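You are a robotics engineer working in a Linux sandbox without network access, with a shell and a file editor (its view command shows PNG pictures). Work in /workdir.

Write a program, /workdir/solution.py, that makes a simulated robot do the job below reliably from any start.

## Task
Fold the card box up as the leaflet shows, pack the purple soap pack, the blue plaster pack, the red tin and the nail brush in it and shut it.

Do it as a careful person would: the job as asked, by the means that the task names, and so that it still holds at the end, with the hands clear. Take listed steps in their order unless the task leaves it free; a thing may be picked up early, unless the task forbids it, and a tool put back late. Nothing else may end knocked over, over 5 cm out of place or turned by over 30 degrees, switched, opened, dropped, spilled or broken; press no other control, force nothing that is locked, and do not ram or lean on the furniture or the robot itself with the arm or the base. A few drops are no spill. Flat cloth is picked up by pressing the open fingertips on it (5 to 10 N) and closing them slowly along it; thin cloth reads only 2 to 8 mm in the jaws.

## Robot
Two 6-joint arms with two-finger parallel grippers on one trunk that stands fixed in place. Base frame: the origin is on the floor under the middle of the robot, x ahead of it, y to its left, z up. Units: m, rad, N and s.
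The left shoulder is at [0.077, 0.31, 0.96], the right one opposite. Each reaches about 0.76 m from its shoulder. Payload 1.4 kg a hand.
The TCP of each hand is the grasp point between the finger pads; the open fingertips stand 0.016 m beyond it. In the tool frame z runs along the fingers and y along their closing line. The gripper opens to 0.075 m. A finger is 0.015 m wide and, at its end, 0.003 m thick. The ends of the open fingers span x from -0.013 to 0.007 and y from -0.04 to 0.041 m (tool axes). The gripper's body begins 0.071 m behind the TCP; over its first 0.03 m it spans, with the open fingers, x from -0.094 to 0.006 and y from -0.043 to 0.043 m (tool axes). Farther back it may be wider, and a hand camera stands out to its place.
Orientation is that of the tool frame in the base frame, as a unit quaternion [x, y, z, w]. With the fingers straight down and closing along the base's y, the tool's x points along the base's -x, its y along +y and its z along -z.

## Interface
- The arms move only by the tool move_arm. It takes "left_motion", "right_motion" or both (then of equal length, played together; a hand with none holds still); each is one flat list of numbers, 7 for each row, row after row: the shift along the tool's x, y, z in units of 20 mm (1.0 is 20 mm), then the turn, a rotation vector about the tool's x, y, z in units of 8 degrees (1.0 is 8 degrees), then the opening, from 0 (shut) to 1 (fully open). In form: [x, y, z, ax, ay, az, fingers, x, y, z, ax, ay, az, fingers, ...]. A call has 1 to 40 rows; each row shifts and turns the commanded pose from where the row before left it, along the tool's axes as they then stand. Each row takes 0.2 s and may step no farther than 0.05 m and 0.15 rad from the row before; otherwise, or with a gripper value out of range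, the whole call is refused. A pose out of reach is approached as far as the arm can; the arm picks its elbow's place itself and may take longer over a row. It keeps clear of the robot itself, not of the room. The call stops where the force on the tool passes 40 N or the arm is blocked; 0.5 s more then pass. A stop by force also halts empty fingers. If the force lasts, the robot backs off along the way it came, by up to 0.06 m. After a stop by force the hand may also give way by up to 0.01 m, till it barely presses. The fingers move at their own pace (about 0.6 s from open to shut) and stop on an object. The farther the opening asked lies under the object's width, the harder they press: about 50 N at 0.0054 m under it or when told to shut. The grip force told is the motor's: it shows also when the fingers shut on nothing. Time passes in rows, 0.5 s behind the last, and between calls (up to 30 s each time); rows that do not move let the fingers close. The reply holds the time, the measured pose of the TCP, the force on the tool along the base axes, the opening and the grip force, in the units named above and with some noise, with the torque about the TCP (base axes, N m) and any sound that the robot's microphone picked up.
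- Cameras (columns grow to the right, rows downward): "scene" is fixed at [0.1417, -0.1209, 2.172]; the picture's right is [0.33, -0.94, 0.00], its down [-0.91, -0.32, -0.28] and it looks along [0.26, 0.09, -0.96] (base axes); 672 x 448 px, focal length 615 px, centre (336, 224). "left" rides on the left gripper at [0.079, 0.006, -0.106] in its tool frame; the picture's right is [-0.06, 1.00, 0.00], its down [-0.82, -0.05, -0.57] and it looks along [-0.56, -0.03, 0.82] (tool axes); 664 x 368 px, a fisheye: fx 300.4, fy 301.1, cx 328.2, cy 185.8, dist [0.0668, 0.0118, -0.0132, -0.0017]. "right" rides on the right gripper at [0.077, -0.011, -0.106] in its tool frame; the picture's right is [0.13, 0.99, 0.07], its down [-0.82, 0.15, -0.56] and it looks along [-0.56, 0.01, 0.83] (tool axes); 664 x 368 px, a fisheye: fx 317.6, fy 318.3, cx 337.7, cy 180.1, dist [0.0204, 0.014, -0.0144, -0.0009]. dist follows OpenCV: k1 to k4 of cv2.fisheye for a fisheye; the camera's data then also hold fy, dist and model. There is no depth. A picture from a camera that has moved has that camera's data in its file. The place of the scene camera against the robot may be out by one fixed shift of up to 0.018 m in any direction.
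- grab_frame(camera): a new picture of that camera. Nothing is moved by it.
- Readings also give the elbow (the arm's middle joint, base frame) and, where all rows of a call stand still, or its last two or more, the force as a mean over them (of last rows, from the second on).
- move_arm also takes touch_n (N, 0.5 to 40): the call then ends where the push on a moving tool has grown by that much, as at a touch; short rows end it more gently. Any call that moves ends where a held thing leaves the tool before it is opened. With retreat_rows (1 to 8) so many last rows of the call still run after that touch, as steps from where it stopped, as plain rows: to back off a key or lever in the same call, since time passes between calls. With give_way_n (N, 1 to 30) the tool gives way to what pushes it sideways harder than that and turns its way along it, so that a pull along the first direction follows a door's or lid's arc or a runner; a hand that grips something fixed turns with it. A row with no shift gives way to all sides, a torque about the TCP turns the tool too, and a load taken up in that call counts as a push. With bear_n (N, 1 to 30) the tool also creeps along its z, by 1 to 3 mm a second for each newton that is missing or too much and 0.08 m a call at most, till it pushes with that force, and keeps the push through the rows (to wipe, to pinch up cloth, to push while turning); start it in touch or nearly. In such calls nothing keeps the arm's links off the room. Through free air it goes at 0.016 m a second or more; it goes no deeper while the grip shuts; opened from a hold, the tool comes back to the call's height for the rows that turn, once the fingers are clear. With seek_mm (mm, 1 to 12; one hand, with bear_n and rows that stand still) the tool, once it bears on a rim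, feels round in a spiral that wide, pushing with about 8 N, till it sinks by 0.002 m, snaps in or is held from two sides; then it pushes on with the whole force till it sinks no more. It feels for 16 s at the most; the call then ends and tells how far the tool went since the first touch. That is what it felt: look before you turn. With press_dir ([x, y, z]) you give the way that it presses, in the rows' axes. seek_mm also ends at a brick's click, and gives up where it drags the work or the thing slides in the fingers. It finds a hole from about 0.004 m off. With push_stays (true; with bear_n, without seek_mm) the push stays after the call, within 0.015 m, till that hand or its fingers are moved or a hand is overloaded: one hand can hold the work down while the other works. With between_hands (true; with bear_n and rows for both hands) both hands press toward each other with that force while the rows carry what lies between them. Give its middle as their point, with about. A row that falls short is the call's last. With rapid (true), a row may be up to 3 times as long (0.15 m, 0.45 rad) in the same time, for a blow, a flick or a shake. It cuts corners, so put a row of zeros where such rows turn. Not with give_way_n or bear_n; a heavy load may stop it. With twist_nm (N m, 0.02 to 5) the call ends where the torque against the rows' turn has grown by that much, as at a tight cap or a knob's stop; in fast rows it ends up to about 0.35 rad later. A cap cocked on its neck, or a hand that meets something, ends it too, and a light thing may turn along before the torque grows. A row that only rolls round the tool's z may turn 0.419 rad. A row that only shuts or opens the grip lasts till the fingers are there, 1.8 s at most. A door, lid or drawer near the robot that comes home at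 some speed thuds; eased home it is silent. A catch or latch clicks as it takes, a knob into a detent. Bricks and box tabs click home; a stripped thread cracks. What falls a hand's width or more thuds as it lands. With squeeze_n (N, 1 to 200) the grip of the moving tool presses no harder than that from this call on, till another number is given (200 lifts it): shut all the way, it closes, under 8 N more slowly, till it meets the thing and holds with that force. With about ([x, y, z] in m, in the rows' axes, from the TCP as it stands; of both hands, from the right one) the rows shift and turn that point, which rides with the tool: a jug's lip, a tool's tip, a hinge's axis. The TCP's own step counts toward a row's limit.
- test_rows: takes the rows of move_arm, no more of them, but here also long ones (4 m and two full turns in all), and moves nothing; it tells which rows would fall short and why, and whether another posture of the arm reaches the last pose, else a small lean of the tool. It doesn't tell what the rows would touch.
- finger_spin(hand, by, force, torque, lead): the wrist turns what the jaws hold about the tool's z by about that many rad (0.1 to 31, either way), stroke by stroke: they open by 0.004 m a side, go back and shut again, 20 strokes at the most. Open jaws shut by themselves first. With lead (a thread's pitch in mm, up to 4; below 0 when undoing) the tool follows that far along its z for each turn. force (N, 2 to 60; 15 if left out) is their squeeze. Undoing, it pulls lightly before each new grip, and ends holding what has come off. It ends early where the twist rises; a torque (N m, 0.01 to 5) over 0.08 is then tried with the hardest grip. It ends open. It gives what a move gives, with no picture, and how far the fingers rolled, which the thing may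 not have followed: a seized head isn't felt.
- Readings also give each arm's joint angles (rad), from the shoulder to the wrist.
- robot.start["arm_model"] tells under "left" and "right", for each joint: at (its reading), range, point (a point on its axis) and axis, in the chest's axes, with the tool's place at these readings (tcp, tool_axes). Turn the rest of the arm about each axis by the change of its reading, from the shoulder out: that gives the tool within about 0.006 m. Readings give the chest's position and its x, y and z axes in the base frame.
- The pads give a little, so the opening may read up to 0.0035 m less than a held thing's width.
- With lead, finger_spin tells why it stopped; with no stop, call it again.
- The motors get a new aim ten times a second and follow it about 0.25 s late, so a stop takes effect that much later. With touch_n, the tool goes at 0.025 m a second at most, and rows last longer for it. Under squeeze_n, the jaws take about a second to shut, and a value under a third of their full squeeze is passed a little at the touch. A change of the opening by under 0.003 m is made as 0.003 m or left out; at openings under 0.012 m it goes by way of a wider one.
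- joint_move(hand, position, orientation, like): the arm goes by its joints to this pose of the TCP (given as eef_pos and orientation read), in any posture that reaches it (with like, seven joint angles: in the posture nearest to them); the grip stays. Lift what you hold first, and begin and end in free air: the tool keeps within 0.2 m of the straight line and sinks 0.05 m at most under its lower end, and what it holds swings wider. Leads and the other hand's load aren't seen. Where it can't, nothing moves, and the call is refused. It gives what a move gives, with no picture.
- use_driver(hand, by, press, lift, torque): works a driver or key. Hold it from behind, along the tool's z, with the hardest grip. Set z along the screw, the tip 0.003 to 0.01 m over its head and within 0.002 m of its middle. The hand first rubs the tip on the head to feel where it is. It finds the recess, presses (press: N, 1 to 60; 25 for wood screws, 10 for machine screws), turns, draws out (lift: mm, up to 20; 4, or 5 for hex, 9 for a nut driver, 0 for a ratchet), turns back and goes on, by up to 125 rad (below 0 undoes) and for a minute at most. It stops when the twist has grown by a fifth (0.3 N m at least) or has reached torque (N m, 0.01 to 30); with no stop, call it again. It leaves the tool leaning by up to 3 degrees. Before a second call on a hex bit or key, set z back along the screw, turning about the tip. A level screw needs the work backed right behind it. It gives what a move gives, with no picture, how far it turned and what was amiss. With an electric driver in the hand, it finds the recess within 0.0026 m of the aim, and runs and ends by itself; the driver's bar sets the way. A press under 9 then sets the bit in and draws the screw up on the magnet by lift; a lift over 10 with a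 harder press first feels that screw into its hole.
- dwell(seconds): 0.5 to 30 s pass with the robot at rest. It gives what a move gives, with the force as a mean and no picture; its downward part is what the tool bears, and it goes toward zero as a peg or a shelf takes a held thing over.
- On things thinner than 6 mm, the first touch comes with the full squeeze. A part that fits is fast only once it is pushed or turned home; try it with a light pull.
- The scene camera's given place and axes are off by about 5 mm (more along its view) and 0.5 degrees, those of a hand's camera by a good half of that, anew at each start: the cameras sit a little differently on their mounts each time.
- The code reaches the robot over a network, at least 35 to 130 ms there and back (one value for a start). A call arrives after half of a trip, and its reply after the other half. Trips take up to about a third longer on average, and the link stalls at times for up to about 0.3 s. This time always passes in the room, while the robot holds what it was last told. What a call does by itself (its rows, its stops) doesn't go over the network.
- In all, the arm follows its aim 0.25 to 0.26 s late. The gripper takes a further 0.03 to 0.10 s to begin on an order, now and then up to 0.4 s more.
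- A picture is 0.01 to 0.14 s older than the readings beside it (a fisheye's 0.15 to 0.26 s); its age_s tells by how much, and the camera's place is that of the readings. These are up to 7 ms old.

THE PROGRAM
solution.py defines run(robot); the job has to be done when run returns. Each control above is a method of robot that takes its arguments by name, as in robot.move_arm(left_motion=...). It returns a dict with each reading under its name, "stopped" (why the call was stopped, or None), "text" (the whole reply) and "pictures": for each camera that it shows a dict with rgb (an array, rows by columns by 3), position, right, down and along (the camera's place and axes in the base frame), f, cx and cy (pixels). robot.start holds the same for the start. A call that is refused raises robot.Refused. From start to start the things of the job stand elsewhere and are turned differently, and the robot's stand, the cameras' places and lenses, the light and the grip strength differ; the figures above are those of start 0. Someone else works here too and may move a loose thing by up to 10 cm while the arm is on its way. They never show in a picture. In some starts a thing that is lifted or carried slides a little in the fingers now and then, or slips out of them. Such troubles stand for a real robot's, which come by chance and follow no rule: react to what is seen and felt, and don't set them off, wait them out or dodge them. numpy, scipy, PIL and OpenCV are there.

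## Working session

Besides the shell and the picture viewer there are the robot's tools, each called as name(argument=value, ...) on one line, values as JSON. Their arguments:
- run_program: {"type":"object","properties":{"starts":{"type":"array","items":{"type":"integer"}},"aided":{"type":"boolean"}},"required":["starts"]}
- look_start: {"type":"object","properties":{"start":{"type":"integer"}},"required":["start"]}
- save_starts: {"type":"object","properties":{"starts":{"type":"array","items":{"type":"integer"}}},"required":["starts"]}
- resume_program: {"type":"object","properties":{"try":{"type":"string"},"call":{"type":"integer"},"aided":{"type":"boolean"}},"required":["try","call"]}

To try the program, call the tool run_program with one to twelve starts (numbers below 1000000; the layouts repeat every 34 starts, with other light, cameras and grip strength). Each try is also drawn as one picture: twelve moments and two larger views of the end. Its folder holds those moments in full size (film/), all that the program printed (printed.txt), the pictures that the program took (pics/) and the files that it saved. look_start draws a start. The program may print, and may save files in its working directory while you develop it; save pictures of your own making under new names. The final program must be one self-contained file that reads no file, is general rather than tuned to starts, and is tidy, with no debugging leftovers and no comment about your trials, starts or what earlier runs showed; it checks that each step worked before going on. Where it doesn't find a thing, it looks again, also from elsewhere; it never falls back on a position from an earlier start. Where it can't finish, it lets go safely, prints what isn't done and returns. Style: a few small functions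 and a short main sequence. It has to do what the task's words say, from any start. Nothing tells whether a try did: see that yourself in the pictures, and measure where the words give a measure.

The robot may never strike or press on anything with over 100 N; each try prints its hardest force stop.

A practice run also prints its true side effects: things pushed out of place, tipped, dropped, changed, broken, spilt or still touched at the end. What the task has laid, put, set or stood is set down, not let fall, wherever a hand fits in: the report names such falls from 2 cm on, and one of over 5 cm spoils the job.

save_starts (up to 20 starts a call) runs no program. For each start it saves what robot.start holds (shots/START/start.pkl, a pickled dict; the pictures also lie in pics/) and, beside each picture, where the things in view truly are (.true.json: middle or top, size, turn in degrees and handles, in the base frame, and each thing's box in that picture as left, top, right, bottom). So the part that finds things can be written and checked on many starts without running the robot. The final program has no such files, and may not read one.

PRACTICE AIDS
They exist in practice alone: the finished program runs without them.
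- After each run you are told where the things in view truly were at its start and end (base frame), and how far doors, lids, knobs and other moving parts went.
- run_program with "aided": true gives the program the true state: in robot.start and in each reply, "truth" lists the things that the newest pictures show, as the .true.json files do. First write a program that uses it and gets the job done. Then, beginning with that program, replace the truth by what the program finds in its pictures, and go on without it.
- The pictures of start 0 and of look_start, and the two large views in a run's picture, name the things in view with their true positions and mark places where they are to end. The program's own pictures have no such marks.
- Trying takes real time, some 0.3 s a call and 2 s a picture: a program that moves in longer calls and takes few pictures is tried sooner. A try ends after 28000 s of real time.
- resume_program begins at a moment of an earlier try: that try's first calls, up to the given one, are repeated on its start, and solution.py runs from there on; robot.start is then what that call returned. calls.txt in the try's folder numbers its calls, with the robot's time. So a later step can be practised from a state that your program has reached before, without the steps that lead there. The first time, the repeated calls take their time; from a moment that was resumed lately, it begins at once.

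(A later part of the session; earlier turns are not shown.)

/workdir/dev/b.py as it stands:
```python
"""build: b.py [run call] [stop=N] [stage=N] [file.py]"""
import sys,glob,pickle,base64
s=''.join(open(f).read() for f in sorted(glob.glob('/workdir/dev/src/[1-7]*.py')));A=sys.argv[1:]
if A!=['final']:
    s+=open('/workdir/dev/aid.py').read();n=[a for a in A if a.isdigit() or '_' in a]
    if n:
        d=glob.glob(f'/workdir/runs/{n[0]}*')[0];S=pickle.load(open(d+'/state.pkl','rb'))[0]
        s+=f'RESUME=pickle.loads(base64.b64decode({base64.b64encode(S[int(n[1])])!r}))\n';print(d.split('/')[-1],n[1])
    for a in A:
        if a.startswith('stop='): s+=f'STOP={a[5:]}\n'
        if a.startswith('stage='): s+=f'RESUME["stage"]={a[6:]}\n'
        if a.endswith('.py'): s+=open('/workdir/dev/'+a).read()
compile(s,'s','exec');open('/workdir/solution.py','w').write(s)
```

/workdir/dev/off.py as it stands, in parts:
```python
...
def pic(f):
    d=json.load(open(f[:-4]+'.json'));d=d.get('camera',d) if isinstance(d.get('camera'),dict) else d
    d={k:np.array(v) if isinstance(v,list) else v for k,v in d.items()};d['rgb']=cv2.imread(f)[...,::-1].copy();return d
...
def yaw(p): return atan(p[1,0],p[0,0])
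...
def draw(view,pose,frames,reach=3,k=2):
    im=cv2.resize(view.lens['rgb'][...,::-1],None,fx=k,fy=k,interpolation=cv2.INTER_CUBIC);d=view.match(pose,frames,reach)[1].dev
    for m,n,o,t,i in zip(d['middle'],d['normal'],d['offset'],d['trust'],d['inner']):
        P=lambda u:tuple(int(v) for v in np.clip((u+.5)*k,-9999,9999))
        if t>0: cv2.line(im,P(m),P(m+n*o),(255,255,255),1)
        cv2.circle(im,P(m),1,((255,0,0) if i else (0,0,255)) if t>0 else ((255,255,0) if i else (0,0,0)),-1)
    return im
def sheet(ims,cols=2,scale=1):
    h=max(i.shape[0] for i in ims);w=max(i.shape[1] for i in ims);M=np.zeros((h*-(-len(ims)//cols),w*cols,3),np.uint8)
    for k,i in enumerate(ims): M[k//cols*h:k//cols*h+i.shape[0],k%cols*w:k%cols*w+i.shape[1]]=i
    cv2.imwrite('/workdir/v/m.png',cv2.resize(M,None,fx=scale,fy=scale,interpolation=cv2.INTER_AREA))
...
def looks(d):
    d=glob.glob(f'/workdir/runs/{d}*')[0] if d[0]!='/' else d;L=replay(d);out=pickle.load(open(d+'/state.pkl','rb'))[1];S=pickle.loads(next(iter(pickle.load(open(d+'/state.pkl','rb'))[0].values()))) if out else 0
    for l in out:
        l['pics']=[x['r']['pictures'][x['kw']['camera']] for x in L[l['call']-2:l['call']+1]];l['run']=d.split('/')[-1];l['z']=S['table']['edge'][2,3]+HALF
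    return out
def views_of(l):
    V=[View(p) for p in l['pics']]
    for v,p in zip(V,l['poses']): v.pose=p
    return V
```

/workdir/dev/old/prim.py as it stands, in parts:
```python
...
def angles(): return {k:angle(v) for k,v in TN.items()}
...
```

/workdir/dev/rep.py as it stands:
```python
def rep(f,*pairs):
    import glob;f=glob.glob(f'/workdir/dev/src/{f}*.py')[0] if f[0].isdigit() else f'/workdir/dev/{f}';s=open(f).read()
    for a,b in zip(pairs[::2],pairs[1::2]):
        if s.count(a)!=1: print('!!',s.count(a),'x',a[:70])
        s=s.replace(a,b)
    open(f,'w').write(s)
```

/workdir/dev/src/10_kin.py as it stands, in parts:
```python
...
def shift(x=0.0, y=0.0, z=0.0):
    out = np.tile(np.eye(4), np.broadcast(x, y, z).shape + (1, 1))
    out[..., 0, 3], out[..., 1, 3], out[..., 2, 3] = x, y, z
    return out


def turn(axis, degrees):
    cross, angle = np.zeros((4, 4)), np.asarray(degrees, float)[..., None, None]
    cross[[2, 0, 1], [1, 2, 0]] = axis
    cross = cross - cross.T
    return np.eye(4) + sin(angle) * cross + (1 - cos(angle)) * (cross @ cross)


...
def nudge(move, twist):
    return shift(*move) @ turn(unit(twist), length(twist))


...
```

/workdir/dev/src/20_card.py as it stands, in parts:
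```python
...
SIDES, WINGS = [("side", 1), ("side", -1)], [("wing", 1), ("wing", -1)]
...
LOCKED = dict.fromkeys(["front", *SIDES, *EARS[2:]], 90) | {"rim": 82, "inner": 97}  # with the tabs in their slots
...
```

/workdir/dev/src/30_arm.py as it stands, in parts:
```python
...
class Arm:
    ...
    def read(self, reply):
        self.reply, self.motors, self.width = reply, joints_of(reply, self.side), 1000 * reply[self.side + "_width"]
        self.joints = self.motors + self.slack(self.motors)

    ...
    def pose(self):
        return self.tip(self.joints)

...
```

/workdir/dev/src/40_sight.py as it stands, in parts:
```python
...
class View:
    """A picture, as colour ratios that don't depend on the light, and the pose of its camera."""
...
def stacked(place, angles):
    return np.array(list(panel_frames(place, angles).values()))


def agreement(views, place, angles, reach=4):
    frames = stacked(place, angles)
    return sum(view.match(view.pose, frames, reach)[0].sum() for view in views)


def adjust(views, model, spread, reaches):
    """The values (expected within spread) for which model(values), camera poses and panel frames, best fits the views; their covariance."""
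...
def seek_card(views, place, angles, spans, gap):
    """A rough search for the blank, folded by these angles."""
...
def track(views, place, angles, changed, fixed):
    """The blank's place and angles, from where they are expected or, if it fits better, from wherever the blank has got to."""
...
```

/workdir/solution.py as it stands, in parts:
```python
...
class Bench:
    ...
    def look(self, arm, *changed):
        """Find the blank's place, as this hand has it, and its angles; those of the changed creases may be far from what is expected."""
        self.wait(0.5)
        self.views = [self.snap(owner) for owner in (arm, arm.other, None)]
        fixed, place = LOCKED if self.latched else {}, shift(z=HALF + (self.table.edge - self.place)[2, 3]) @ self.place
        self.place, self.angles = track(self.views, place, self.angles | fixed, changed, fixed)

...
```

```bash
cd /workdir/dev; cat > /tmp/t.py <<'E'
exec(open('/workdir/dev/off.py').read())
tucked=[*WINGS,'flap']
for d in sorted(glob.glob('/workdir/runs/09[89]_*')):
    l=looks(d)[-1];V=views_of(l)
    if l['a1']['lid']<80: continue
    p,a=track(V,l['p1'],l['a1']|LOCKED,tucked,LOCKED)
    print(l['run'],[round(l['a1'][k]) for k in tucked],[round(a[k]) for k in tucked],round(a['lid']),round(a['back']));A=l['a1']
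pickle.dump(A,open('/tmp/A.pkl','wb'))
E
./py /tmp/t.py; ls /workdir/runs/105_start251; tail -5 /workdir/runs/105_start251/calls.txt
```

```text
098_start121 [104, 92, 88] [100, 79, 59] 94 83
098_start122 [104, 99, 88] [101, 98, 68] 92 87
098_start123 [106, 101, 88] [73, 84, 60] 89 91
098_start125 [104, 93, 88] [100, 80, 70] 91 88
098_start127 [105, 98, 88] [69, 79, 61] 90 89
098_start153 [114, 98, 88] [112, 98, 76] 88 90
calls.txt
film
film.png
pics
printed.txt
solution.py
844 1914.8 s move_arm
845 1915.8 s dwell
846 1915.9 s grab_frame
847 1915.9 s grab_frame
848 1916.0 s grab_frameTraceback (most recent call last):
  File "/tmp/t.py", line 4, in <module>
    l=looks(d)[-1];V=views_of(l)
      ~~~~~~~~^^^^
IndexError: list index out of range
```

```bash
cd /workdir/dev; cat > /tmp/t.py <<'E'
exec(open('/workdir/dev/off.py').read())
tucked=[*WINGS,'flap']
def gain(V,p,a):
    a=a|dict.fromkeys(tucked,90)
    return [[round(agreement(V,p,a|{n:x})-agreement(V,p,a)) for x in range(-30,41,10)] for n in tucked]
for d in sorted(glob.glob('/workdir/runs/09[589]_*')):
    L=looks(d)
    if not L or L[-1]['a1']['lid']<80: continue
    l=L[-1];V=views_of(l);A=l['a1']
    print(l['run'],[max(g) for g in gain(V,l['p1'],A)])
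A=A|dict.fromkeys(tucked,90)|{'lid':94,'back':88}
F=sorted(glob.glob('/workdir/runs/105_start251/pics/*.png'),key=lambda f:int(os.path.basename(f).split('_')[0]))[-3:]
V=[View(pic(f)) for f in F]
p=seek_card(V[:2],shift(420,0,740)@turn(Z,0),A,(132,132,180),12)
for q in (p,p@turn(Z,180)):
  W=[View(pic(f)) for f in F]
  for v in W:
    x=adjust([v],lambda x:([v.pose@nudge(x[:3],x[3:])],stacked(q,A)),np.repeat((20.,3),3),(40,30,16,8,4,2))[0];v.pose=v.pose@nudge(x[:3],x[3:])
  print(q[:3,3],yaw(q),gain(W,q,A))
sheet([draw(v,v.pose,stacked(q,A),k=1) for v in W])
E
./py /tmp/t.py
```

```text
095_start102 [-35, -47, -40]
095_start116 [-44, -119, -53]
098_start121 [-55, -86, -53]
098_start122 [-47, -134, -50]
098_start123 [-49, -145, -57]
098_start125 [-56, -110, -66]
098_start127 [-43, -97, -42]
098_start153 [-47, -46, -40]
099_start132 [-42, -54, -76]
099_start133 [-54, -91, -70]
099_start134 [-48, -97, -88]
099_start135 [-51, -113, -64]
[441. -81. 740.] 6.299999999999704 [[-73, -77, -79, -79, -77, -73, -51, -42], [27, 26, 12, 3, -6, -10, -10, -13], [-43, -47, -45, -61, -78, -67, -61, -56]]
[441. -81. 740.] -173.7000000000003 [[11, 21, 4, -3, -14, -11, -14, -15], [-77, -75, -72, -72, -71, -66, -24, -29], [-137, -135, -134, -115, -93, -85, -88, -88]]
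```

View /workdir/v/m.png

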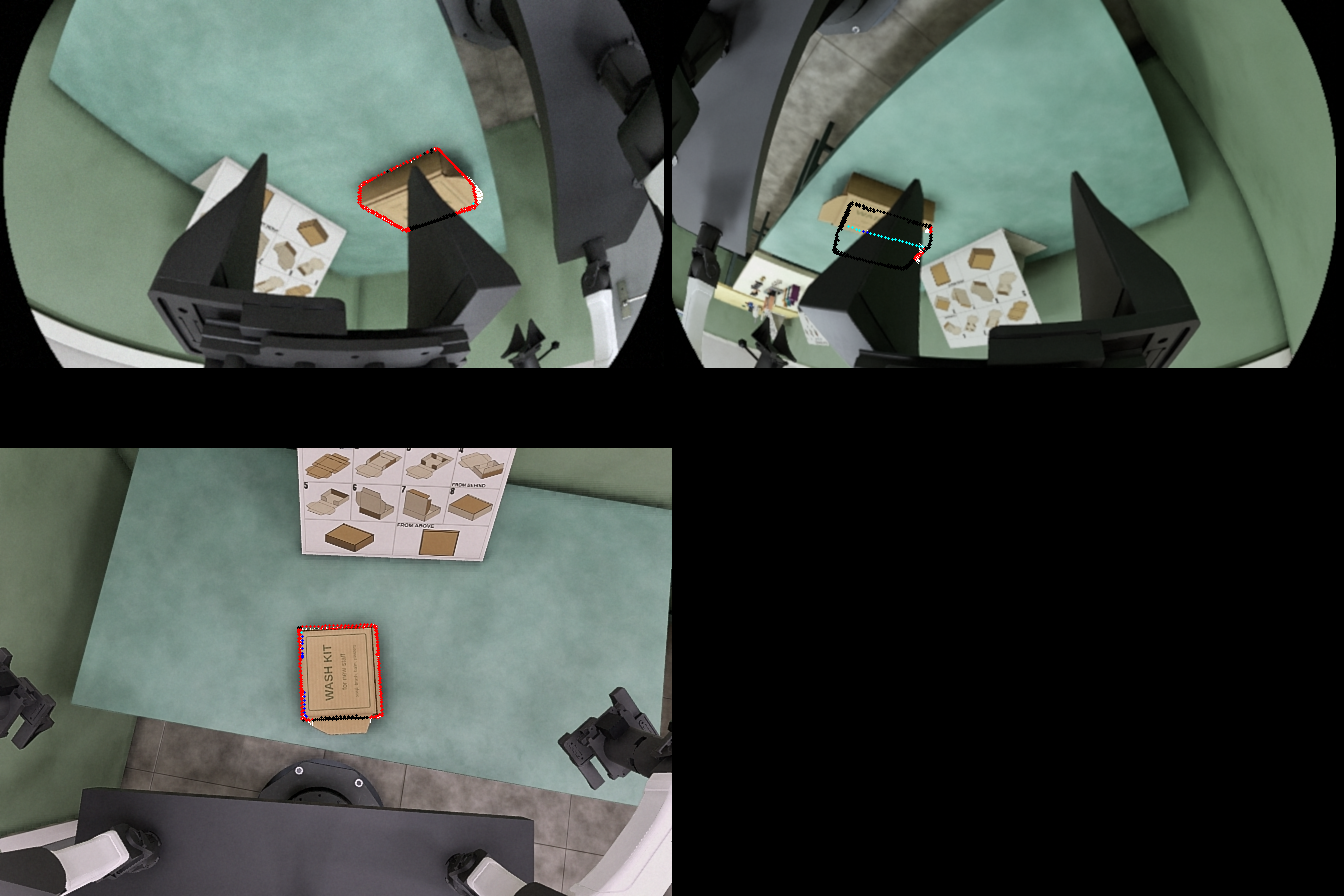

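```bash
cd /workdir/dev; cat > /tmp/ed.py <<'E'
import sys
sys.path.insert(0,'/workdir/dev')
from rep import rep
rep('78','''    tucked = [*WINGS, "flap"]
    bench.look(bench.arms[0], *tucked)
    if min(bench.angles[name] for name in tucked) < 45:
''','''    parts = [*WINGS, "flap"]
    tucked = bench.angles | dict.fromkeys(parts, 90)
    faults = [tucked | {name: angle} for name, angle in product(parts, range(-30, 41, 10))]
    if max(tucked, *faults, key=partial(agreement, bench.views, bench.place)) is not tucked:
''')
E
./py /tmp/ed.py; ./py b.py final; cp -r src old/src9; wc /workdir/solution.py
```

```text
 1931 12837 98094 /workdir/solution.py
```

run_program(starts=[408,418,421,422,425,427])

```text
start 408: the program ran to its end; ended at 1005 s after 531 calls; force stops 0; side effects: none; picture: runs/107_start408/film.png
truly, at the start (base frame, m): card box middle [0.513, -0.048, 0.739], turned 149.0 degrees; purple soap pack middle [0.472, 0.4, 0.749], turned -174.0 degrees; card box inside top [0.512, -0.05, 0.74], turned 149.0 degrees; blue plaster pack middle [0.566, -0.459, 0.747], turned 21.0 degrees; red tin middle [0.585, -0.35, 0.748], turned 84.0 degrees; nail brush middle [0.613, 0.372, 0.749], turned 67.0 degrees; card box lid flap middle [0.356, -0.311, 0.739], turned to 0.0 degrees (shut 90.0, open 0.0); card box lid middle [0.406, -0.228, 0.739], turned to -0.0 degrees (shut 90.0, open 0.0); card box right lid wing middle [0.308, -0.173, 0.739], turned to 0.0 degrees (shut 90.0, open 0.0); card box left lid wing middle [0.5, -0.288, 0.739], turned to 0.0 degrees (shut 90.0, open 0.0)
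truly, at the end (base frame, m): card box middle [0.456, 0.087, 0.739], turned 153.0 degrees; purple soap pack middle [0.472, 0.4, 0.749], turned -174.0 degrees; card box inside top [0.456, 0.085, 0.74], turned 153.0 degrees; blue plaster pack middle [0.566, -0.459, 0.747], turned 21.0 degrees; red tin middle [0.585, -0.35, 0.748], turned 84.0 degrees; nail brush middle [0.613, 0.372, 0.749], turned 67.0 degrees; card box right front ear middle [0.395, 0.238, 0.739], turned to 0.0 degrees (shut 90.0, open 0.0); card box lid flap middle [0.32, -0.188, 0.739], turned to 0.1 degrees (shut 90.0, open 0.0); card box right side middle [0.347, 0.141, 0.739], turned to 0.6 degrees (shut 90.0, open 0.0); card box inner wall middle [0.53, 0.234, 0.739], turned to 0.5 degrees (shut 90.0, open 0.0); card box wall top middle [0.517, 0.209, 0.739], turned to -0.0 degrees (shut 90.0, open 0.0); card box front wall middle [0.504, 0.183, 0.739], turned to -0.1 degrees (shut 90.0, open 0.0); card box left lid wing middle [0.461, -0.153, 0.739], turned to 0.0 degrees (shut 90.0, open 0.0)
truly, parts that move: card box lid flap turns from 90 (shut) to 0 (open) degrees: 0 at the start, -0.2 to 1.5 on the way, 0.1 at the end; card box lid turns from 90 (shut) to 0 (open) degrees: -0 at the start, -0.3 to -0 on the way, 0 at the end; card box right lid wing turns from 90 (shut) to 0 (open) degrees: 0 at the start, 0 to 0 on the way, -0 at the end; card box left lid wing turns from 90 (shut) to 0 (open) degrees: 0 at the start, 0 to 0 on the way, 0 at the end; card box right front ear turns from 90 (shut) to 0 (open) degrees: -0 at the start, -0 to 0.1 on the way, 0 at the end; card box right side turns from 90 (shut) to 0 (open) degrees: 0 at the start, 0 to 0.6 on the way, 0.6 at the end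; card box inner wall turns from 90 (shut) to 0 (open) degrees: -0 at the start, -0 to 0.7 on the way, 0.5 at the end; card box back wall turns from 90 (shut) to 0 (open) degrees: -0 at the start, -1 to 0.3 on the way, 0 at the end
fold ('side', -1): the fingers lost the card's edge
fold ('side', -1): the fingers lost the card's edge
fold ('side', 1): the right hand fell short
fold ('side', 1): the box has moved
fold ('side', 1): the right hand fell short
fold ('side', 1): the box has moved
fold ('side', 1): the right hand fell short
fold ('side', 1): the box has moved
fold ('side', 1): the right hand fell short
fold ('side', 1): the box has moved
fold ('side', 1): the right hand fell short
fold ('side', 1): the box has moved
The box is not folded, packed or shut: could not fold ('side', 1)

start 418: the program ran to its end; ended at 1844 s after 822 calls; force stops 0; side effects: none; picture: runs/107_start418/film.png
truly, at the start (base frame, m): card box middle [0.409, -0.084, 0.747], turned -14.0 degrees; purple soap pack middle [0.583, -0.408, 0.758], turned -152.0 degrees; card box inside top [0.409, -0.082, 0.749], turned -14.0 degrees; blue plaster pack middle [0.674, 0.03, 0.755], turned -112.0 degrees; red tin middle [0.41, -0.442, 0.755], turned 3.0 degrees; nail brush middle [0.627, 0.281, 0.758], turned -150.0 degrees; card box left lid wing middle [0.351, 0.149, 0.747], turned to 0.0 degrees (shut 90.0, open 0.0); card box lid flap middle [0.481, 0.215, 0.747], turned to 0.0 degrees (shut 90.0, open 0.0); card box inner wall middle [0.37, -0.243, 0.747], turned to -0.0 degrees (shut 90.0, open 0.0); card box wall top middle [0.377, -0.216, 0.747], turned to -0.0 degrees (shut 90.0, open 0.0); card box lid middle [0.458, 0.12, 0.747], turned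 to 0.0 degrees (shut 90.0, open 0.0); card box left front ear middle [0.265, -0.159, 0.747], turned to -0.0 degrees (shut 90.0, open 0.0); card box front wall middle [0.384, -0.188, 0.747], turned to -0.0 degrees (shut 90.0, open 0.0)
truly, at the end (base frame, m): card box inside top [0.438, -0.053, 0.749], turned 1.0 degrees; card box wall top middle [0.439, -0.133, 0.799], turned to 80.5 degrees (shut 90.0, open 0.0); card box front wall middle [0.439, -0.137, 0.773], turned to 89.5 degrees (shut 90.0, open 0.0)
truly, parts that move: card box left lid wing turns from 90 (shut) to 0 (open) degrees: 0 at the start, 0 to 157 on the way, 94.1 at the end; card box lid flap turns from 90 (shut) to 0 (open) degrees: 0 at the start, 0 to 110.9 on the way, 85.1 at the end; card box inner wall turns from 90 (shut) to 0 (open) degrees: -0 at the start, -0 to 107.4 on the way, 98.6 at the end; card box wall top turns from 90 (shut) to 0 (open) degrees: -0 at the start, -0 to 100.4 on the way, 80.5 at the end; card box lid turns from 90 (shut) to 0 (open) degrees: 0 at the start, -2.4 to 94.7 on the way, 94.7 at the end; card box left front ear turns from 90 (shut) to 0 (open) degrees: -0 at the start, -24.4 to 142.8 on the way, 89.6 at the end; card box front wall turns from 90 (shut) to 0 (open) degrees: -0 at the start, -0 to 89.9 on the way, 89.5 at the end; card box left back ear turns from 90 (shut) to 0 (open) degrees: 0 at the start, -24.7 to 152.6 on the way, 89.6 at the end

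start 421: the program ran to its end; ended at 1993 s after 875 calls; force stops 0; side effects: none; picture: runs/107_start421/film.png
truly, at the start (base frame, m): card box middle [0.382, -0.113, 0.734], turned -4.0 degrees; purple soap pack middle [0.36, -0.499, 0.743], turned -75.0 degrees; card box inside top [0.382, -0.112, 0.735], turned -4.0 degrees; blue plaster pack middle [0.543, 0.311, 0.743], turned -66.0 degrees; red tin middle [0.579, 0.179, 0.743], turned -102.0 degrees; nail brush middle [0.559, -0.494, 0.744], turned -13.0 degrees; card box wall top middle [0.373, -0.249, 0.734], turned to -0.0 degrees (shut 90.0, open 0.0); card box inner wall middle [0.371, -0.278, 0.734], turned to -0.0 degrees (shut 90.0, open 0.0); card box front wall middle [0.375, -0.22, 0.734], turned to -0.0 degrees (shut 90.0, open 0.0); card box left front ear middle [0.253, -0.212, 0.734], turned to -0.0 degrees (shut 90.0, open 0.0); card box left side middle [0.26, -0.105, 0.734], turned to -0.0 degrees (shut 90.0, open 0.0); card box right front ear middle [0.496, -0.229, 0.734], turned to -0.0 degrees (shut 90.0, open 0.0); card box right side middle [0.504, -0.122, 0.734], turned to 0.0 degrees (shut 90.0, open 0.0); card box lid flap middle [0.404, 0.193, 0.734], turned to 0.0 degrees (shut 90.0, open 0.0); card box back wall middle [0.39, -0.006, 0.734], turned to -0.0 degrees (shut 90.0, open 0.0); card box left back ear middle [0.268, 0.002, 0.734], turned to 0.0 degrees (shut 90.0, open 0.0)
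truly, at the end (base frame, m): card box inside top [0.43, -0.082, 0.735], turned 2.0 degrees; card box wall top middle [0.434, -0.162, 0.786], turned to 80.6 degrees (shut 90.0, open 0.0); card box front wall middle [0.434, -0.165, 0.76], turned to 89.5 degrees (shut 90.0, open 0.0); card box inner wall middle [0.434, -0.158, 0.761], turned to 98.5 degrees (shut 90.0, open 0.0)
truly, parts that move: card box wall top turns from 90 (shut) to 0 (open) degrees: -0 at the start, -0 to 94.9 on the way, 80.6 at the end; card box inner wall turns from 90 (shut) to 0 (open) degrees: -0 at the start, -0 to 108.7 on the way, 98.5 at the end; card box front wall turns from 90 (shut) to 0 (open) degrees: -0 at the start, -0 to 90.2 on the way, 89.5 at the end; card box left front ear turns from 90 (shut) to 0 (open) degrees: -0 at the start, -30 to 147.4 on the way, 89.6 at the end; card box left side turns from 90 (shut) to 0 (open) degrees: -0 at the start, -0 to 147.2 on the way, 90.9 at the end; card box right front ear turns from 90 (shut) to 0 (open) degrees: -0 at the start, -6.7 to 144.3 on the way, 89.6 at the end; card box right side turns from 90 (shut) to 0 (open) degrees: 0 at the start, 0 to 139.2 on the way, 91.5 at the end; card box lid flap turns from 90 (shut) to 0 (open) degrees: 0 at the start, 0 to 107.6 on the way, 84.9 at the end
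fold ('side', 1): the tin is not in the hand
pack the soap pack: the soap pack is not in the hand

start 422: the program ran to its end; ended at 1770 s after 776 calls; force stops 0; side effects: none; picture: runs/107_start422/film.png
truly, at the start (base frame, m): card box middle [0.348, -0.016, 0.737], turned -3.0 degrees; purple soap pack middle [0.505, 0.333, 0.748], turned -51.0 degrees; card box inside top [0.349, -0.015, 0.739], turned -3.0 degrees; blue plaster pack middle [0.387, -0.366, 0.746], turned -117.0 degrees; red tin middle [0.283, 0.428, 0.745], turned -69.0 degrees; nail brush middle [0.584, -0.419, 0.748], turned 43.0 degrees; card box inner wall middle [0.34, -0.181, 0.737], turned to -0.0 degrees (shut 90.0, open 0.0); card box wall top middle [0.342, -0.152, 0.737], turned to -0.0 degrees (shut 90.0, open 0.0); card box front wall middle [0.343, -0.123, 0.737], turned to -0.0 degrees (shut 90.0, open 0.0); card box back wall middle [0.354, 0.091, 0.737], turned to -0.0 degrees (shut 90.0, open 0.0); card box lid middle [0.359, 0.193, 0.737], turned to 0.0 degrees (shut 90.0, open 0.0); card box left back ear middle [0.232, 0.096, 0.737], turned to 0.0 degrees (shut 90.0, open 0.0); card box left lid wing middle [0.247, 0.202, 0.737], turned to 0.0 degrees (shut 90.0, open 0.0); card box right front ear middle [0.465, -0.13, 0.737], turned to -0.0 degrees (shut 90.0, open 0.0); card box left front ear middle [0.221, -0.118, 0.737], turned to -0.0 degrees (shut 90.0, open 0.0); card box left side middle [0.226, -0.01, 0.737], turned to 0.0 degrees (shut 90.0, open 0.0)
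truly, at the end (base frame, m): card box wall top middle [0.435, -0.142, 0.789], turned to 81.1 degrees (shut 90.0, open 0.0); card box front wall middle [0.436, -0.145, 0.763], turned to 89.5 degrees (shut 90.0, open 0.0); card box inner wall middle [0.434, -0.138, 0.764], turned to 98.0 degrees (shut 90.0, open 0.0)
truly, parts that move: card box inner wall turns from 90 (shut) to 0 (open) degrees: -0 at the start, -0.8 to 108.2 on the way, 98 at the end; card box wall top turns from 90 (shut) to 0 (open) degrees: -0 at the start, -0 to 98.5 on the way, 81.1 at the end; card box front wall turns from 90 (shut) to 0 (open) degrees: -0 at the start, -0.1 to 89.9 on the way, 89.5 at the end; card box back wall turns from 90 (shut) to 0 (open) degrees: -0 at the start, -1.7 to 90.5 on the way, 87.7 at the end; card box lid turns from 90 (shut) to 0 (open) degrees: 0 at the start, -1.8 to 94.7 on the way, 94.7 at the end; card box left back ear turns from 90 (shut) to 0 (open) degrees: 0 at the start, -14.7 to 150 on the way, 90.2 at the end; card box left lid wing turns from 90 (shut) to 0 (open) degrees: 0 at the start, 0 to 152.6 on the way, 91.4 at the end; card box right front ear turns from 90 (shut) to 0 (open) degrees: -0 at the start, -6.8 to 139.9 on the way, 89.6 at the end

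start 425: the program ran to its end; ended at 2021 s after 887 calls; force stops 0; side effects: none; picture: runs/107_start425/film.png
truly, at the start (base frame, m): card box middle [0.479, -0.245, 0.735], turned 16.0 degrees; purple soap pack middle [0.292, -0.458, 0.744], turned 59.0 degrees; card box inside top [0.479, -0.243, 0.736], turned 16.0 degrees; blue plaster pack middle [0.421, 0.318, 0.743], turned -138.0 degrees; red tin middle [0.651, 0.075, 0.743], turned -138.0 degrees; nail brush middle [0.454, -0.594, 0.745], turned -113.0 degrees; card box left side middle [0.362, -0.279, 0.735], turned to 0.0 degrees (shut 90.0, open 0.0); card box left back ear middle [0.333, -0.176, 0.735], turned to 0.0 degrees (shut 90.0, open 0.0); card box left front ear middle [0.392, -0.382, 0.735], turned to -0.0 degrees (shut 90.0, open 0.0); card box left lid wing middle [0.314, -0.071, 0.735], turned to 0.0 degrees (shut 90.0, open 0.0); card box back wall middle [0.45, -0.142, 0.735], turned to -0.0 degrees (shut 90.0, open 0.0); card box front wall middle [0.509, -0.348, 0.735], turned to -0.0 degrees (shut 90.0, open 0.0); card box wall top middle [0.517, -0.376, 0.735], turned to -0.0 degrees (shut 90.0, open 0.0); card box inner wall middle [0.524, -0.403, 0.735], turned to -0.0 degrees (shut 90.0, open 0.0); card box lid middle [0.422, -0.044, 0.735], turned to 0.0 degrees (shut 90.0, open 0.0); card box lid flap middle [0.395, 0.05, 0.735], turned to 0.0 degrees (shut 90.0, open 0.0)
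truly, at the end (base frame, m): card box wall top middle [0.444, -0.127, 0.787], turned to 81.5 degrees (shut 90.0, open 0.0)
truly, parts that move: card box left side turns from 90 (shut) to 0 (open) degrees: 0 at the start, 0 to 148.1 on the way, 90.9 at the end; card box left back ear turns from 90 (shut) to 0 (open) degrees: 0 at the start, -33.9 to 153.2 on the way, 89.5 at the end; card box left front ear turns from 90 (shut) to 0 (open) degrees: -0 at the start, -34 to 148.6 on the way, 89.6 at the end; card box left lid wing turns from 90 (shut) to 0 (open) degrees: 0 at the start, 0 to 172 on the way, 105.4 at the end; card box back wall turns from 90 (shut) to 0 (open) degrees: -0 at the start, -1.7 to 90.5 on the way, 87.6 at the end; card box front wall turns from 90 (shut) to 0 (open) degrees: -0 at the start, -0 to 89.9 on the way, 89.5 at the end; card box wall top turns from 90 (shut) to 0 (open) degrees: -0 at the start, -0 to 89.8 on the way, 81.5 at the end; card box inner wall turns from 90 (shut) to 0 (open) degrees: -0 at the start, -0 to 109.1 on the way, 97.6 at the end
fold ('side', 1): the tin is not in the hand

start 427: the program ran to its end; ended at 1731 s after 750 calls; force stops 0; side effects: none; picture: runs/107_start427/film.png
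truly, at the start (base frame, m): card box middle [0.325, -0.075, 0.75], turned -8.0 degrees; purple soap pack middle [0.627, -0.396, 0.76], turned -156.0 degrees; card box inside top [0.326, -0.073, 0.752], turned -8.0 degrees; blue plaster pack middle [0.447, 0.342, 0.759], turned -40.0 degrees; red tin middle [0.314, -0.331, 0.758], turned -60.0 degrees; nail brush middle [0.364, 0.328, 0.759], turned 92.0 degrees; card box front wall middle [0.31, -0.181, 0.75], turned to -0.0 degrees (shut 90.0, open 0.0); card box wall top middle [0.306, -0.21, 0.75], turned to -0.0 degrees (shut 90.0, open 0.0); card box back wall middle [0.341, 0.031, 0.75], turned to -0.0 degrees (shut 90.0, open 0.0); card box lid middle [0.355, 0.132, 0.75], turned to 0.0 degrees (shut 90.0, open 0.0); card box inner wall middle [0.302, -0.238, 0.75], turned to -0.0 degrees (shut 90.0, open 0.0); card box right front ear middle [0.431, -0.199, 0.75], turned to -0.0 degrees (shut 90.0, open 0.0); card box left lid wing middle [0.245, 0.151, 0.75], turned to 0.0 degrees (shut 90.0, open 0.0); card box left back ear middle [0.22, 0.048, 0.75], turned to 0.0 degrees (shut 90.0, open 0.0); card box right side middle [0.446, -0.092, 0.75], turned to 0.0 degrees (shut 90.0, open 0.0); card box right lid wing middle [0.466, 0.12, 0.75], turned to 0.0 degrees (shut 90.0, open 0.0)
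truly, at the end (base frame, m): card box wall top middle [0.43, -0.138, 0.802], turned to 80.3 degrees (shut 90.0, open 0.0); card box front wall middle [0.43, -0.141, 0.776], turned to 89.5 degrees (shut 90.0, open 0.0); card box inner wall middle [0.43, -0.134, 0.777], turned to 98.8 degrees (shut 90.0, open 0.0)
truly, parts that move: card box front wall turns from 90 (shut) to 0 (open) degrees: -0 at the start, -0 to 90 on the way, 89.5 at the end; card box wall top turns from 90 (shut) to 0 (open) degrees: -0 at the start, -0 to 100 on the way, 80.3 at the end; card box back wall turns from 90 (shut) to 0 (open) degrees: -0 at the start, -1.7 to 90.6 on the way, 87.8 at the end; card box lid turns from 90 (shut) to 0 (open) degrees: 0 at the start, -1.9 to 94.7 on the way, 94.7 at the end; card box inner wall turns from 90 (shut) to 0 (open) degrees: -0 at the start, -0 to 109 on the way, 98.8 at the end; card box right front ear turns from 90 (shut) to 0 (open) degrees: -0 at the start, -6.7 to 144.7 on the way, 89.7 at the end; card box left lid wing turns from 90 (shut) to 0 (open) degrees: 0 at the start, 0 to 159 on the way, 95.3 at the end; card box left back ear turns from 90 (shut) to 0 (open) degrees: 0 at the start, -15.8 to 154.8 on the way, 91.8 at the end
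```

```bash
cd /workdir/dev; ./py fin.py 107; cat src/70_handle.py src/65_survey.py
```

```text
# ---------------------------------------------------------------- handling the blank


def astride(name, along, slant, flip):
    """Poses with the jaws across a crease: inner fingertip at (u, z) from it, that wide open, tilted inward."""
    style = turn(X, slant) @ turn(Z, -90 * flip) @ DOWN
    return lambda u, z, width, tilt: CREASE[name] @ shift(u, along, z) @ turn(-Y, tilt) @ shift(width / 2) @ style


def meet_edge(bench, arm, name, pose, flip, u, width, tilt):
    """Slide the outer fingertip in along the table, to a little short of u from the crease, where it meets the panel's edge and nudges the blank."""
    out = (bench.place @ CREASE[name])[:3, 0]

    def at(back, up, force):
        return step(bench.place @ pose(u + back, up - HALF, -width, tilt), width, force, flip * width / 2)

    arm.move(at(14, 14, 0 * Z))
    arm.move(at(14, 0, 0 * Z), at(14, 0, -3.5 * Z), pace=5)
    arm.insist(-Z, 1.5, 3)
    bench.place = shift(z=arm.lag[2]) @ bench.place
    arm.move(at(12, 0, -0.7 * Z), at(-6, 0, -0.7 * (Z + out)), pace=5)
    arm.insist(-out)
    gone = (carry(arm.pose, flip * width / 2 * Y) - carry(bench.place @ CREASE[name], u * X)) @ out
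    bench.place = shift(*gone * out) @ bench.place


def shove(bench, place):
    """Slide the flat blank between two fingertips, one at each end."""
    course, plans = between(np.eye(4), inverse(bench.place) @ place), {}
    for name, arm in (("flap", bench.lid_arm()), ("inner", bench.lid_arm().other)):

        def way(along, slant, flip, tilt):
            pose = astride(name, along, slant, flip)
            return [*(course @ pose(DEPTH[name], -HALF, -50, tilt)), pose(DEPTH[name] + 14, 70, -50, tilt)]

        options = product((-60, 0, 60) if name == "flap" else (-80, 0, 80), range(-45, 46, 15), (1, -1), (-8, -20))
        plans[name] = bench.choose(options, way, [{}] * 6, lambda along, slant, flip, tilt: abs(along) / 25 + abs(slant) / 15 - tilt / 4, [arm], False)
    for plan in plans.values():
        bench.approach(plan.arm, plan.way[-1], 50)
    for name, (_, arm, (along, slant, flip, tilt), _, _) in plans.items():
        meet_edge(bench, arm, name, astride(name, along, slant, flip), flip, DEPTH[name], 50, tilt)
    paths, places = {}, between(bench.place, shift(z=(bench.place - place)[2, 3]) @ place)
    for name, plan in plans.items():
        tips = places @ inverse(bench.place) @ plan.arm.target
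        ahead = unit((tips[-1] - tips[0])[:3, 3])
        paths[plan.arm] = [step(tip, 50, ahead - 1.5 * (Z + (at @ CREASE[name])[:3, 0]), 25 * plan.option[2]) for tip, at in zip(tips, places)]
    together(paths, pace=6)
    bench.place = place
    for name, plan in plans.items():
        plan.arm.move(*(step(shift(*10 * (place @ CREASE[name])[:3, 0] + up * Z) @ plan.arm.target, 50) for up in (2, 70)), pace=10)
    bench.end(plans["flap"])


def clasp(radius, along, slant, flip):
    """The hand's pose, in a panel's frame, when it grips that panel by its faces."""
    return shift(radius, along) @ turn(Y, 90) @ turn(X, slant) @ turn(Z, -90 * flip) @ DOWN


def clears_ears(grip):
    """Whether fingers that grip a side like this fit between its ears."""
    outline = carry(grip, [(x, 0, -h) for h in range(0, 61, 5) for x in (6, -5 - 0.9 * h)])
    return abs(outline[outline[:, 0] < 55, 1]).max() < 68


class Grasp:
    """A hand that takes one of these panels by its faces, to lead it through the states course(most) for the first of mosts in reach.
    The jaws come turned as for the first state, and fold the panel that far as they shut. If pinned, the other hand holds the blank before that."""

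    def __init__(self, bench, names, bite, alongs, course, mosts=(0,), may_slide=True, pinned=False, **needs):
        self.bench, self.bite, depth = bench, bite, DEPTH[names[0]]

        def ahead(name):
            return self.states[0].get(name, bench.angles[name]) - bench.angles[name]

        def entry(name):
            return shift(depth - bite / 2 / cos(ahead(name))) @ turn(-Y, ahead(name)) @ shift(bite / 2 - depth)

        def way(name, *style):
            tips = np.array([frames[0][name] @ entry(name)] + [later[name] for later in frames[1:]]) @ clasp(depth - bite, *style)
            return [*tips, *(tips[[-1, 0]] @ shift(z=-bite - 25))]

        def fits(name, along, slant, flip):
            eared = any(PARENT[ear] == name and bench.angles[ear] > 45 for ear in EARS)
            return slant * flip <= 50 - ahead(name) / 3 and (not eared or clears_ears(clasp(depth - bite, along, slant, flip)))

        for self.most in mosts:
            self.states = course(self.most)
            frames = [bench.frames(state) for state in [{}] + self.states]
            options = [o for o in product(names, alongs, range(-80, 81, 10), (1, -1)) if fits(*o)]
            with suppress(*[Trouble] * (self.most != mosts[-1])):
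                self.plan = bench.choose(options, way, [{}] + self.states, lambda name, along, slant, flip: abs(slant) / 15 + abs(along) / 50,
                                         may_slide=may_slide and self.most == mosts[-1], late=not pinned, **needs)
                break
        self.arm, self.name, self.grip = self.plan.arm, self.plan.option[0], clasp(depth - bite, *self.plan.option[1:])
        jaw = 36 + bite * sin(ahead(self.name)) / cos(ahead(self.name))
        bench.begin(self.plan if pinned else self.plan._replace(pin=None), jaw)
        bench.take(self.arm, bench.frames(place=bench.place)[self.name] @ entry(self.name) @ self.grip, jaw)

    def lead(self, states, force=0, at=(0, 0, 0)):
        """Lead the panel through these states, pressing this point of the blank on the table."""
        tips = [self.bench.frames(state, self.bench.place)[self.name] @ self.grip for state in states]
        self.arm.move(*(step(tip, 0, -down * Z, at=carry(self.bench.place, at)) for tip, down in zip(tips, force * np.ones(len(tips)))), pace=7)

    def unpin(self, state):
        """Take the other hand away while the blank is held in this state."""
        angles, self.bench.angles = self.bench.angles, self.bench.angles | state
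        try:
            self.arm.other.lift()
            self.bench.park(self.arm.other)
        finally:
            self.bench.angles, self.plan = angles, self.plan._replace(pin=None)

    def drop(self, *changed):
        self.arm.release(self.bite + 25)
        self.bench.end(self.plan, *changed)


def slide(bench, place):
    """Bring the blank to another place: by a side wall, if one stands."""
    clear_table(bench, between(bench.place, place))
    walls = [name for name in SIDES if bench.angles[name] > 40]
    if not walls:
        return shove(bench, place)
    stand_level(bench)
    moves = between(np.eye(4), inverse(bench.place) @ place, 4)
    grasp = Grasp(bench, walls, 24, (-40, 0, 40), lambda angle: [dict.fromkeys(walls, angle) | {"tipped": move} for move in moves],
                  (90,) if len(walls) > 1 else (90, 105, 120, 132), may_slide=False)
    grasp.lead(grasp.states)
    bench.place = place
    grasp.drop()


def stand_level(bench):
    """Press the bottom down, if the box has tipped back on its lid."""
    if bench.angles["tilt"]:
        worker = bench.lid_arm()
        pin = bench.find_pin(worker.other, [(0, 0), (30, 0), (-30, 0)], [{"tilt": 0}], bench.place)[1]
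        bench.press(worker.other, pin, -3 * Z)
        bench.angles["tilt"] = 0
        bench.end(Plan(0, worker, None, None, pin))


# ---------------------------------------------------------------- getting to know the place

SURE = 60  # edge points of the flat blank that have to agree in a view


def find_flat(bench):
    """Find the flat blank and the table round it, from both hands drawn up and the scene camera."""
    for lean in (0, 15, 30):
        for arm in bench.arms:
            arm.move(*(step(tip, JAW) for tip in arm.tip(np.linspace(arm.goal, TUCKED - lean * np.eye(6)[3], 16))), pace=45)
        for arm in bench.arms:
            arm.regain()
        bench.wait(0.5)
        views = bench.snap_all()
        fits = [align(view, seek_card([view], bench.place, {}, (180, 280, 180), 20)) for view in views]
        best = np.argmax([fit[0] for fit in fits])
        if fits[best][0] > 1.5 * SURE:
            break
    else:
        raise Trouble("the blank isn't in sight")
    fits = [align(view, seek_card([view], level(views[best].pose @ inverse(fits[best][1])), {}, (60, 60, 12), 20)) for view in views]
    good = [(view, pose) for view, (count, pose, _) in zip(views, fits) if count > SURE]
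    bench.place = level(np.mean([view.pose @ inverse(pose) for view, pose in good], axis=0))
    for view, pose in good:
        view.pose = bench.place @ pose
    bench.scene, bench.table = views[0].pose, Table([view for view, _ in good], bench.place[2, 3] - HALF)


def level(frame):
    return shift(*frame[:3, 3]) @ turn(Z, atan(frame[1, 0], frame[0, 0]))


def survey_postures(bench, arm, count):
    """Postures as unlike each other as can be, in all of which the hand's camera sees much of the blank."""
    spots = carry(bench.place, list(product((-120, 0, 120), range(-200, 341, 90), (80, 140, 200))))
    tips = np.concatenate([arm.stance(spots, *s) for s in product((-15, 0, 20, 45), (-45, -20, 0, 20, 45), range(-100, 101, 40))])
    joints, margin = arm.solve(tips)
    joints = joints[(margin > 6) & (joints[:, 0] * SIDE[arm.side] > -66)]
    joints = joints[arm.sees(joints, card_points(bench.frames(place=bench.place))[::3]) > 0.55]
    joints = joints[bench.room(arm, joints, bench.place, avoid=arm.other.balls(arm.other.joints)) > 40]
    chosen = [arm.joints]
    for _ in range(count):
        chosen.append(joints[np.argmax(length((joints[:, None] - chosen) * (1, 1, 1, 1, 1, 0.6)).min(1))])
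    route = [chosen.pop(0)]
    while chosen:
        route.append(chosen.pop(np.argmin(length(chosen - route[-1]))))
    return route


def calibrate(bench, arm, postures):
    """Learn the arm's errors from how the flat blank looks in so many postures."""
    shots, errors, spread = [], np.zeros(18), np.repeat((3, 3, 20, 1, 4, 0.3), 3)

    def misses(errors):
        arm.correct(errors * spread)
        gaps = [(weight, inverse(bench.place @ pose) @ arm.camera(view)) for view, pose, weight in shots]
        return np.concatenate([weight @ np.r_[gap[:3, 3], turn_of(gap)] for weight, gap in gaps] + [errors])

    for joints in survey_postures(bench, arm, postures):
        bench.travel(arm, arm.tip(joints), JAW)
        bench.wait(0.5)
        view = bench.snap(arm)
        starts = bench.place, seek_card([view], bench.place, {}, (60, 60, 12), 20)
        count, pose, doubt = max((align(view, start) for start in starts), key=lambda fit: fit[0])
        if count > SURE / 2:
            shots.append((view, pose, np.linalg.cholesky(inverse(doubt + np.diag(np.repeat((0.5, 0.1), 3) ** 2))).T))
            errors = least_squares(misses, errors, loss="soft_l1", max_nfev=12).x
            arm.correct(errors * spread)
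    bench.park(arm)
    return len(shots) > 8 and np.percentile(abs(misses(errors)), 90) < 4


def survey(bench):
    """Find the blank and calibrate both arms on it; start again if it is moved meanwhile."""
    for postures in (12, 16, 20):
        find_flat(bench)
        with suppress(Trouble, bench.robot.Refused):
            bench.park()
            if all(calibrate(bench, arm, postures) for arm in bench.arms):
                if agreement(bench.snap_all(), bench.place, {}) > 2.5 * SURE:
                    return
        bench.withdraw()
    raise Trouble("the hands' cameras don't agree on the blank")


def find_items(bench, items):
    """Look for these items from above, from more places if that doesn't show them all."""
    points = ground((500, 0, bench.table.edge[2, 3] + TALL / 2), (350, 750), 4)
    free = card_distance(points, bench.frames(place=bench.place)) > 10
    behind, beside, _ = np.moveaxis(carry(inverse(bench.table.leaflet), points), -1, 0)
    free &= ((behind < -5) | (abs(beside) > 220)) & (carry(inverse(bench.table.edge), points)[..., 0] > 0)
    views, frames = bench.snap_all(), stacked(bench.place, bench.angles)
    for item in items:
        item.place = None

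    def vacant():
        return np.all([free] + [item.distance(points) > 1 for item in bench.items if item.place is not None and not item.packed], axis=0)

    for bearings, lean in (((-25, 15), 0), ((-10, 25), 25), ((-45, 0), 15)):
        for arm in bench.arms:
            for bearing in bearings:
                bench.travel(arm, arm.tip(TUCKED + (bearing * SIDE[arm.side], 0, 0, -lean, 0, 0)), JAW)
                bench.wait(0.5)
                views.append(bench.snap(arm))
            bench.park(arm)
        bench.table.find_ends(views)
        items = [item for item in items if not item.seek(views, frames, points, vacant())]
        items = [item for item in items if not (bench.latched and item.seek_in_box(views, frames))]
        if not items:
            return
    raise Trouble(f"the {items[0].name} isn't in sight")
```

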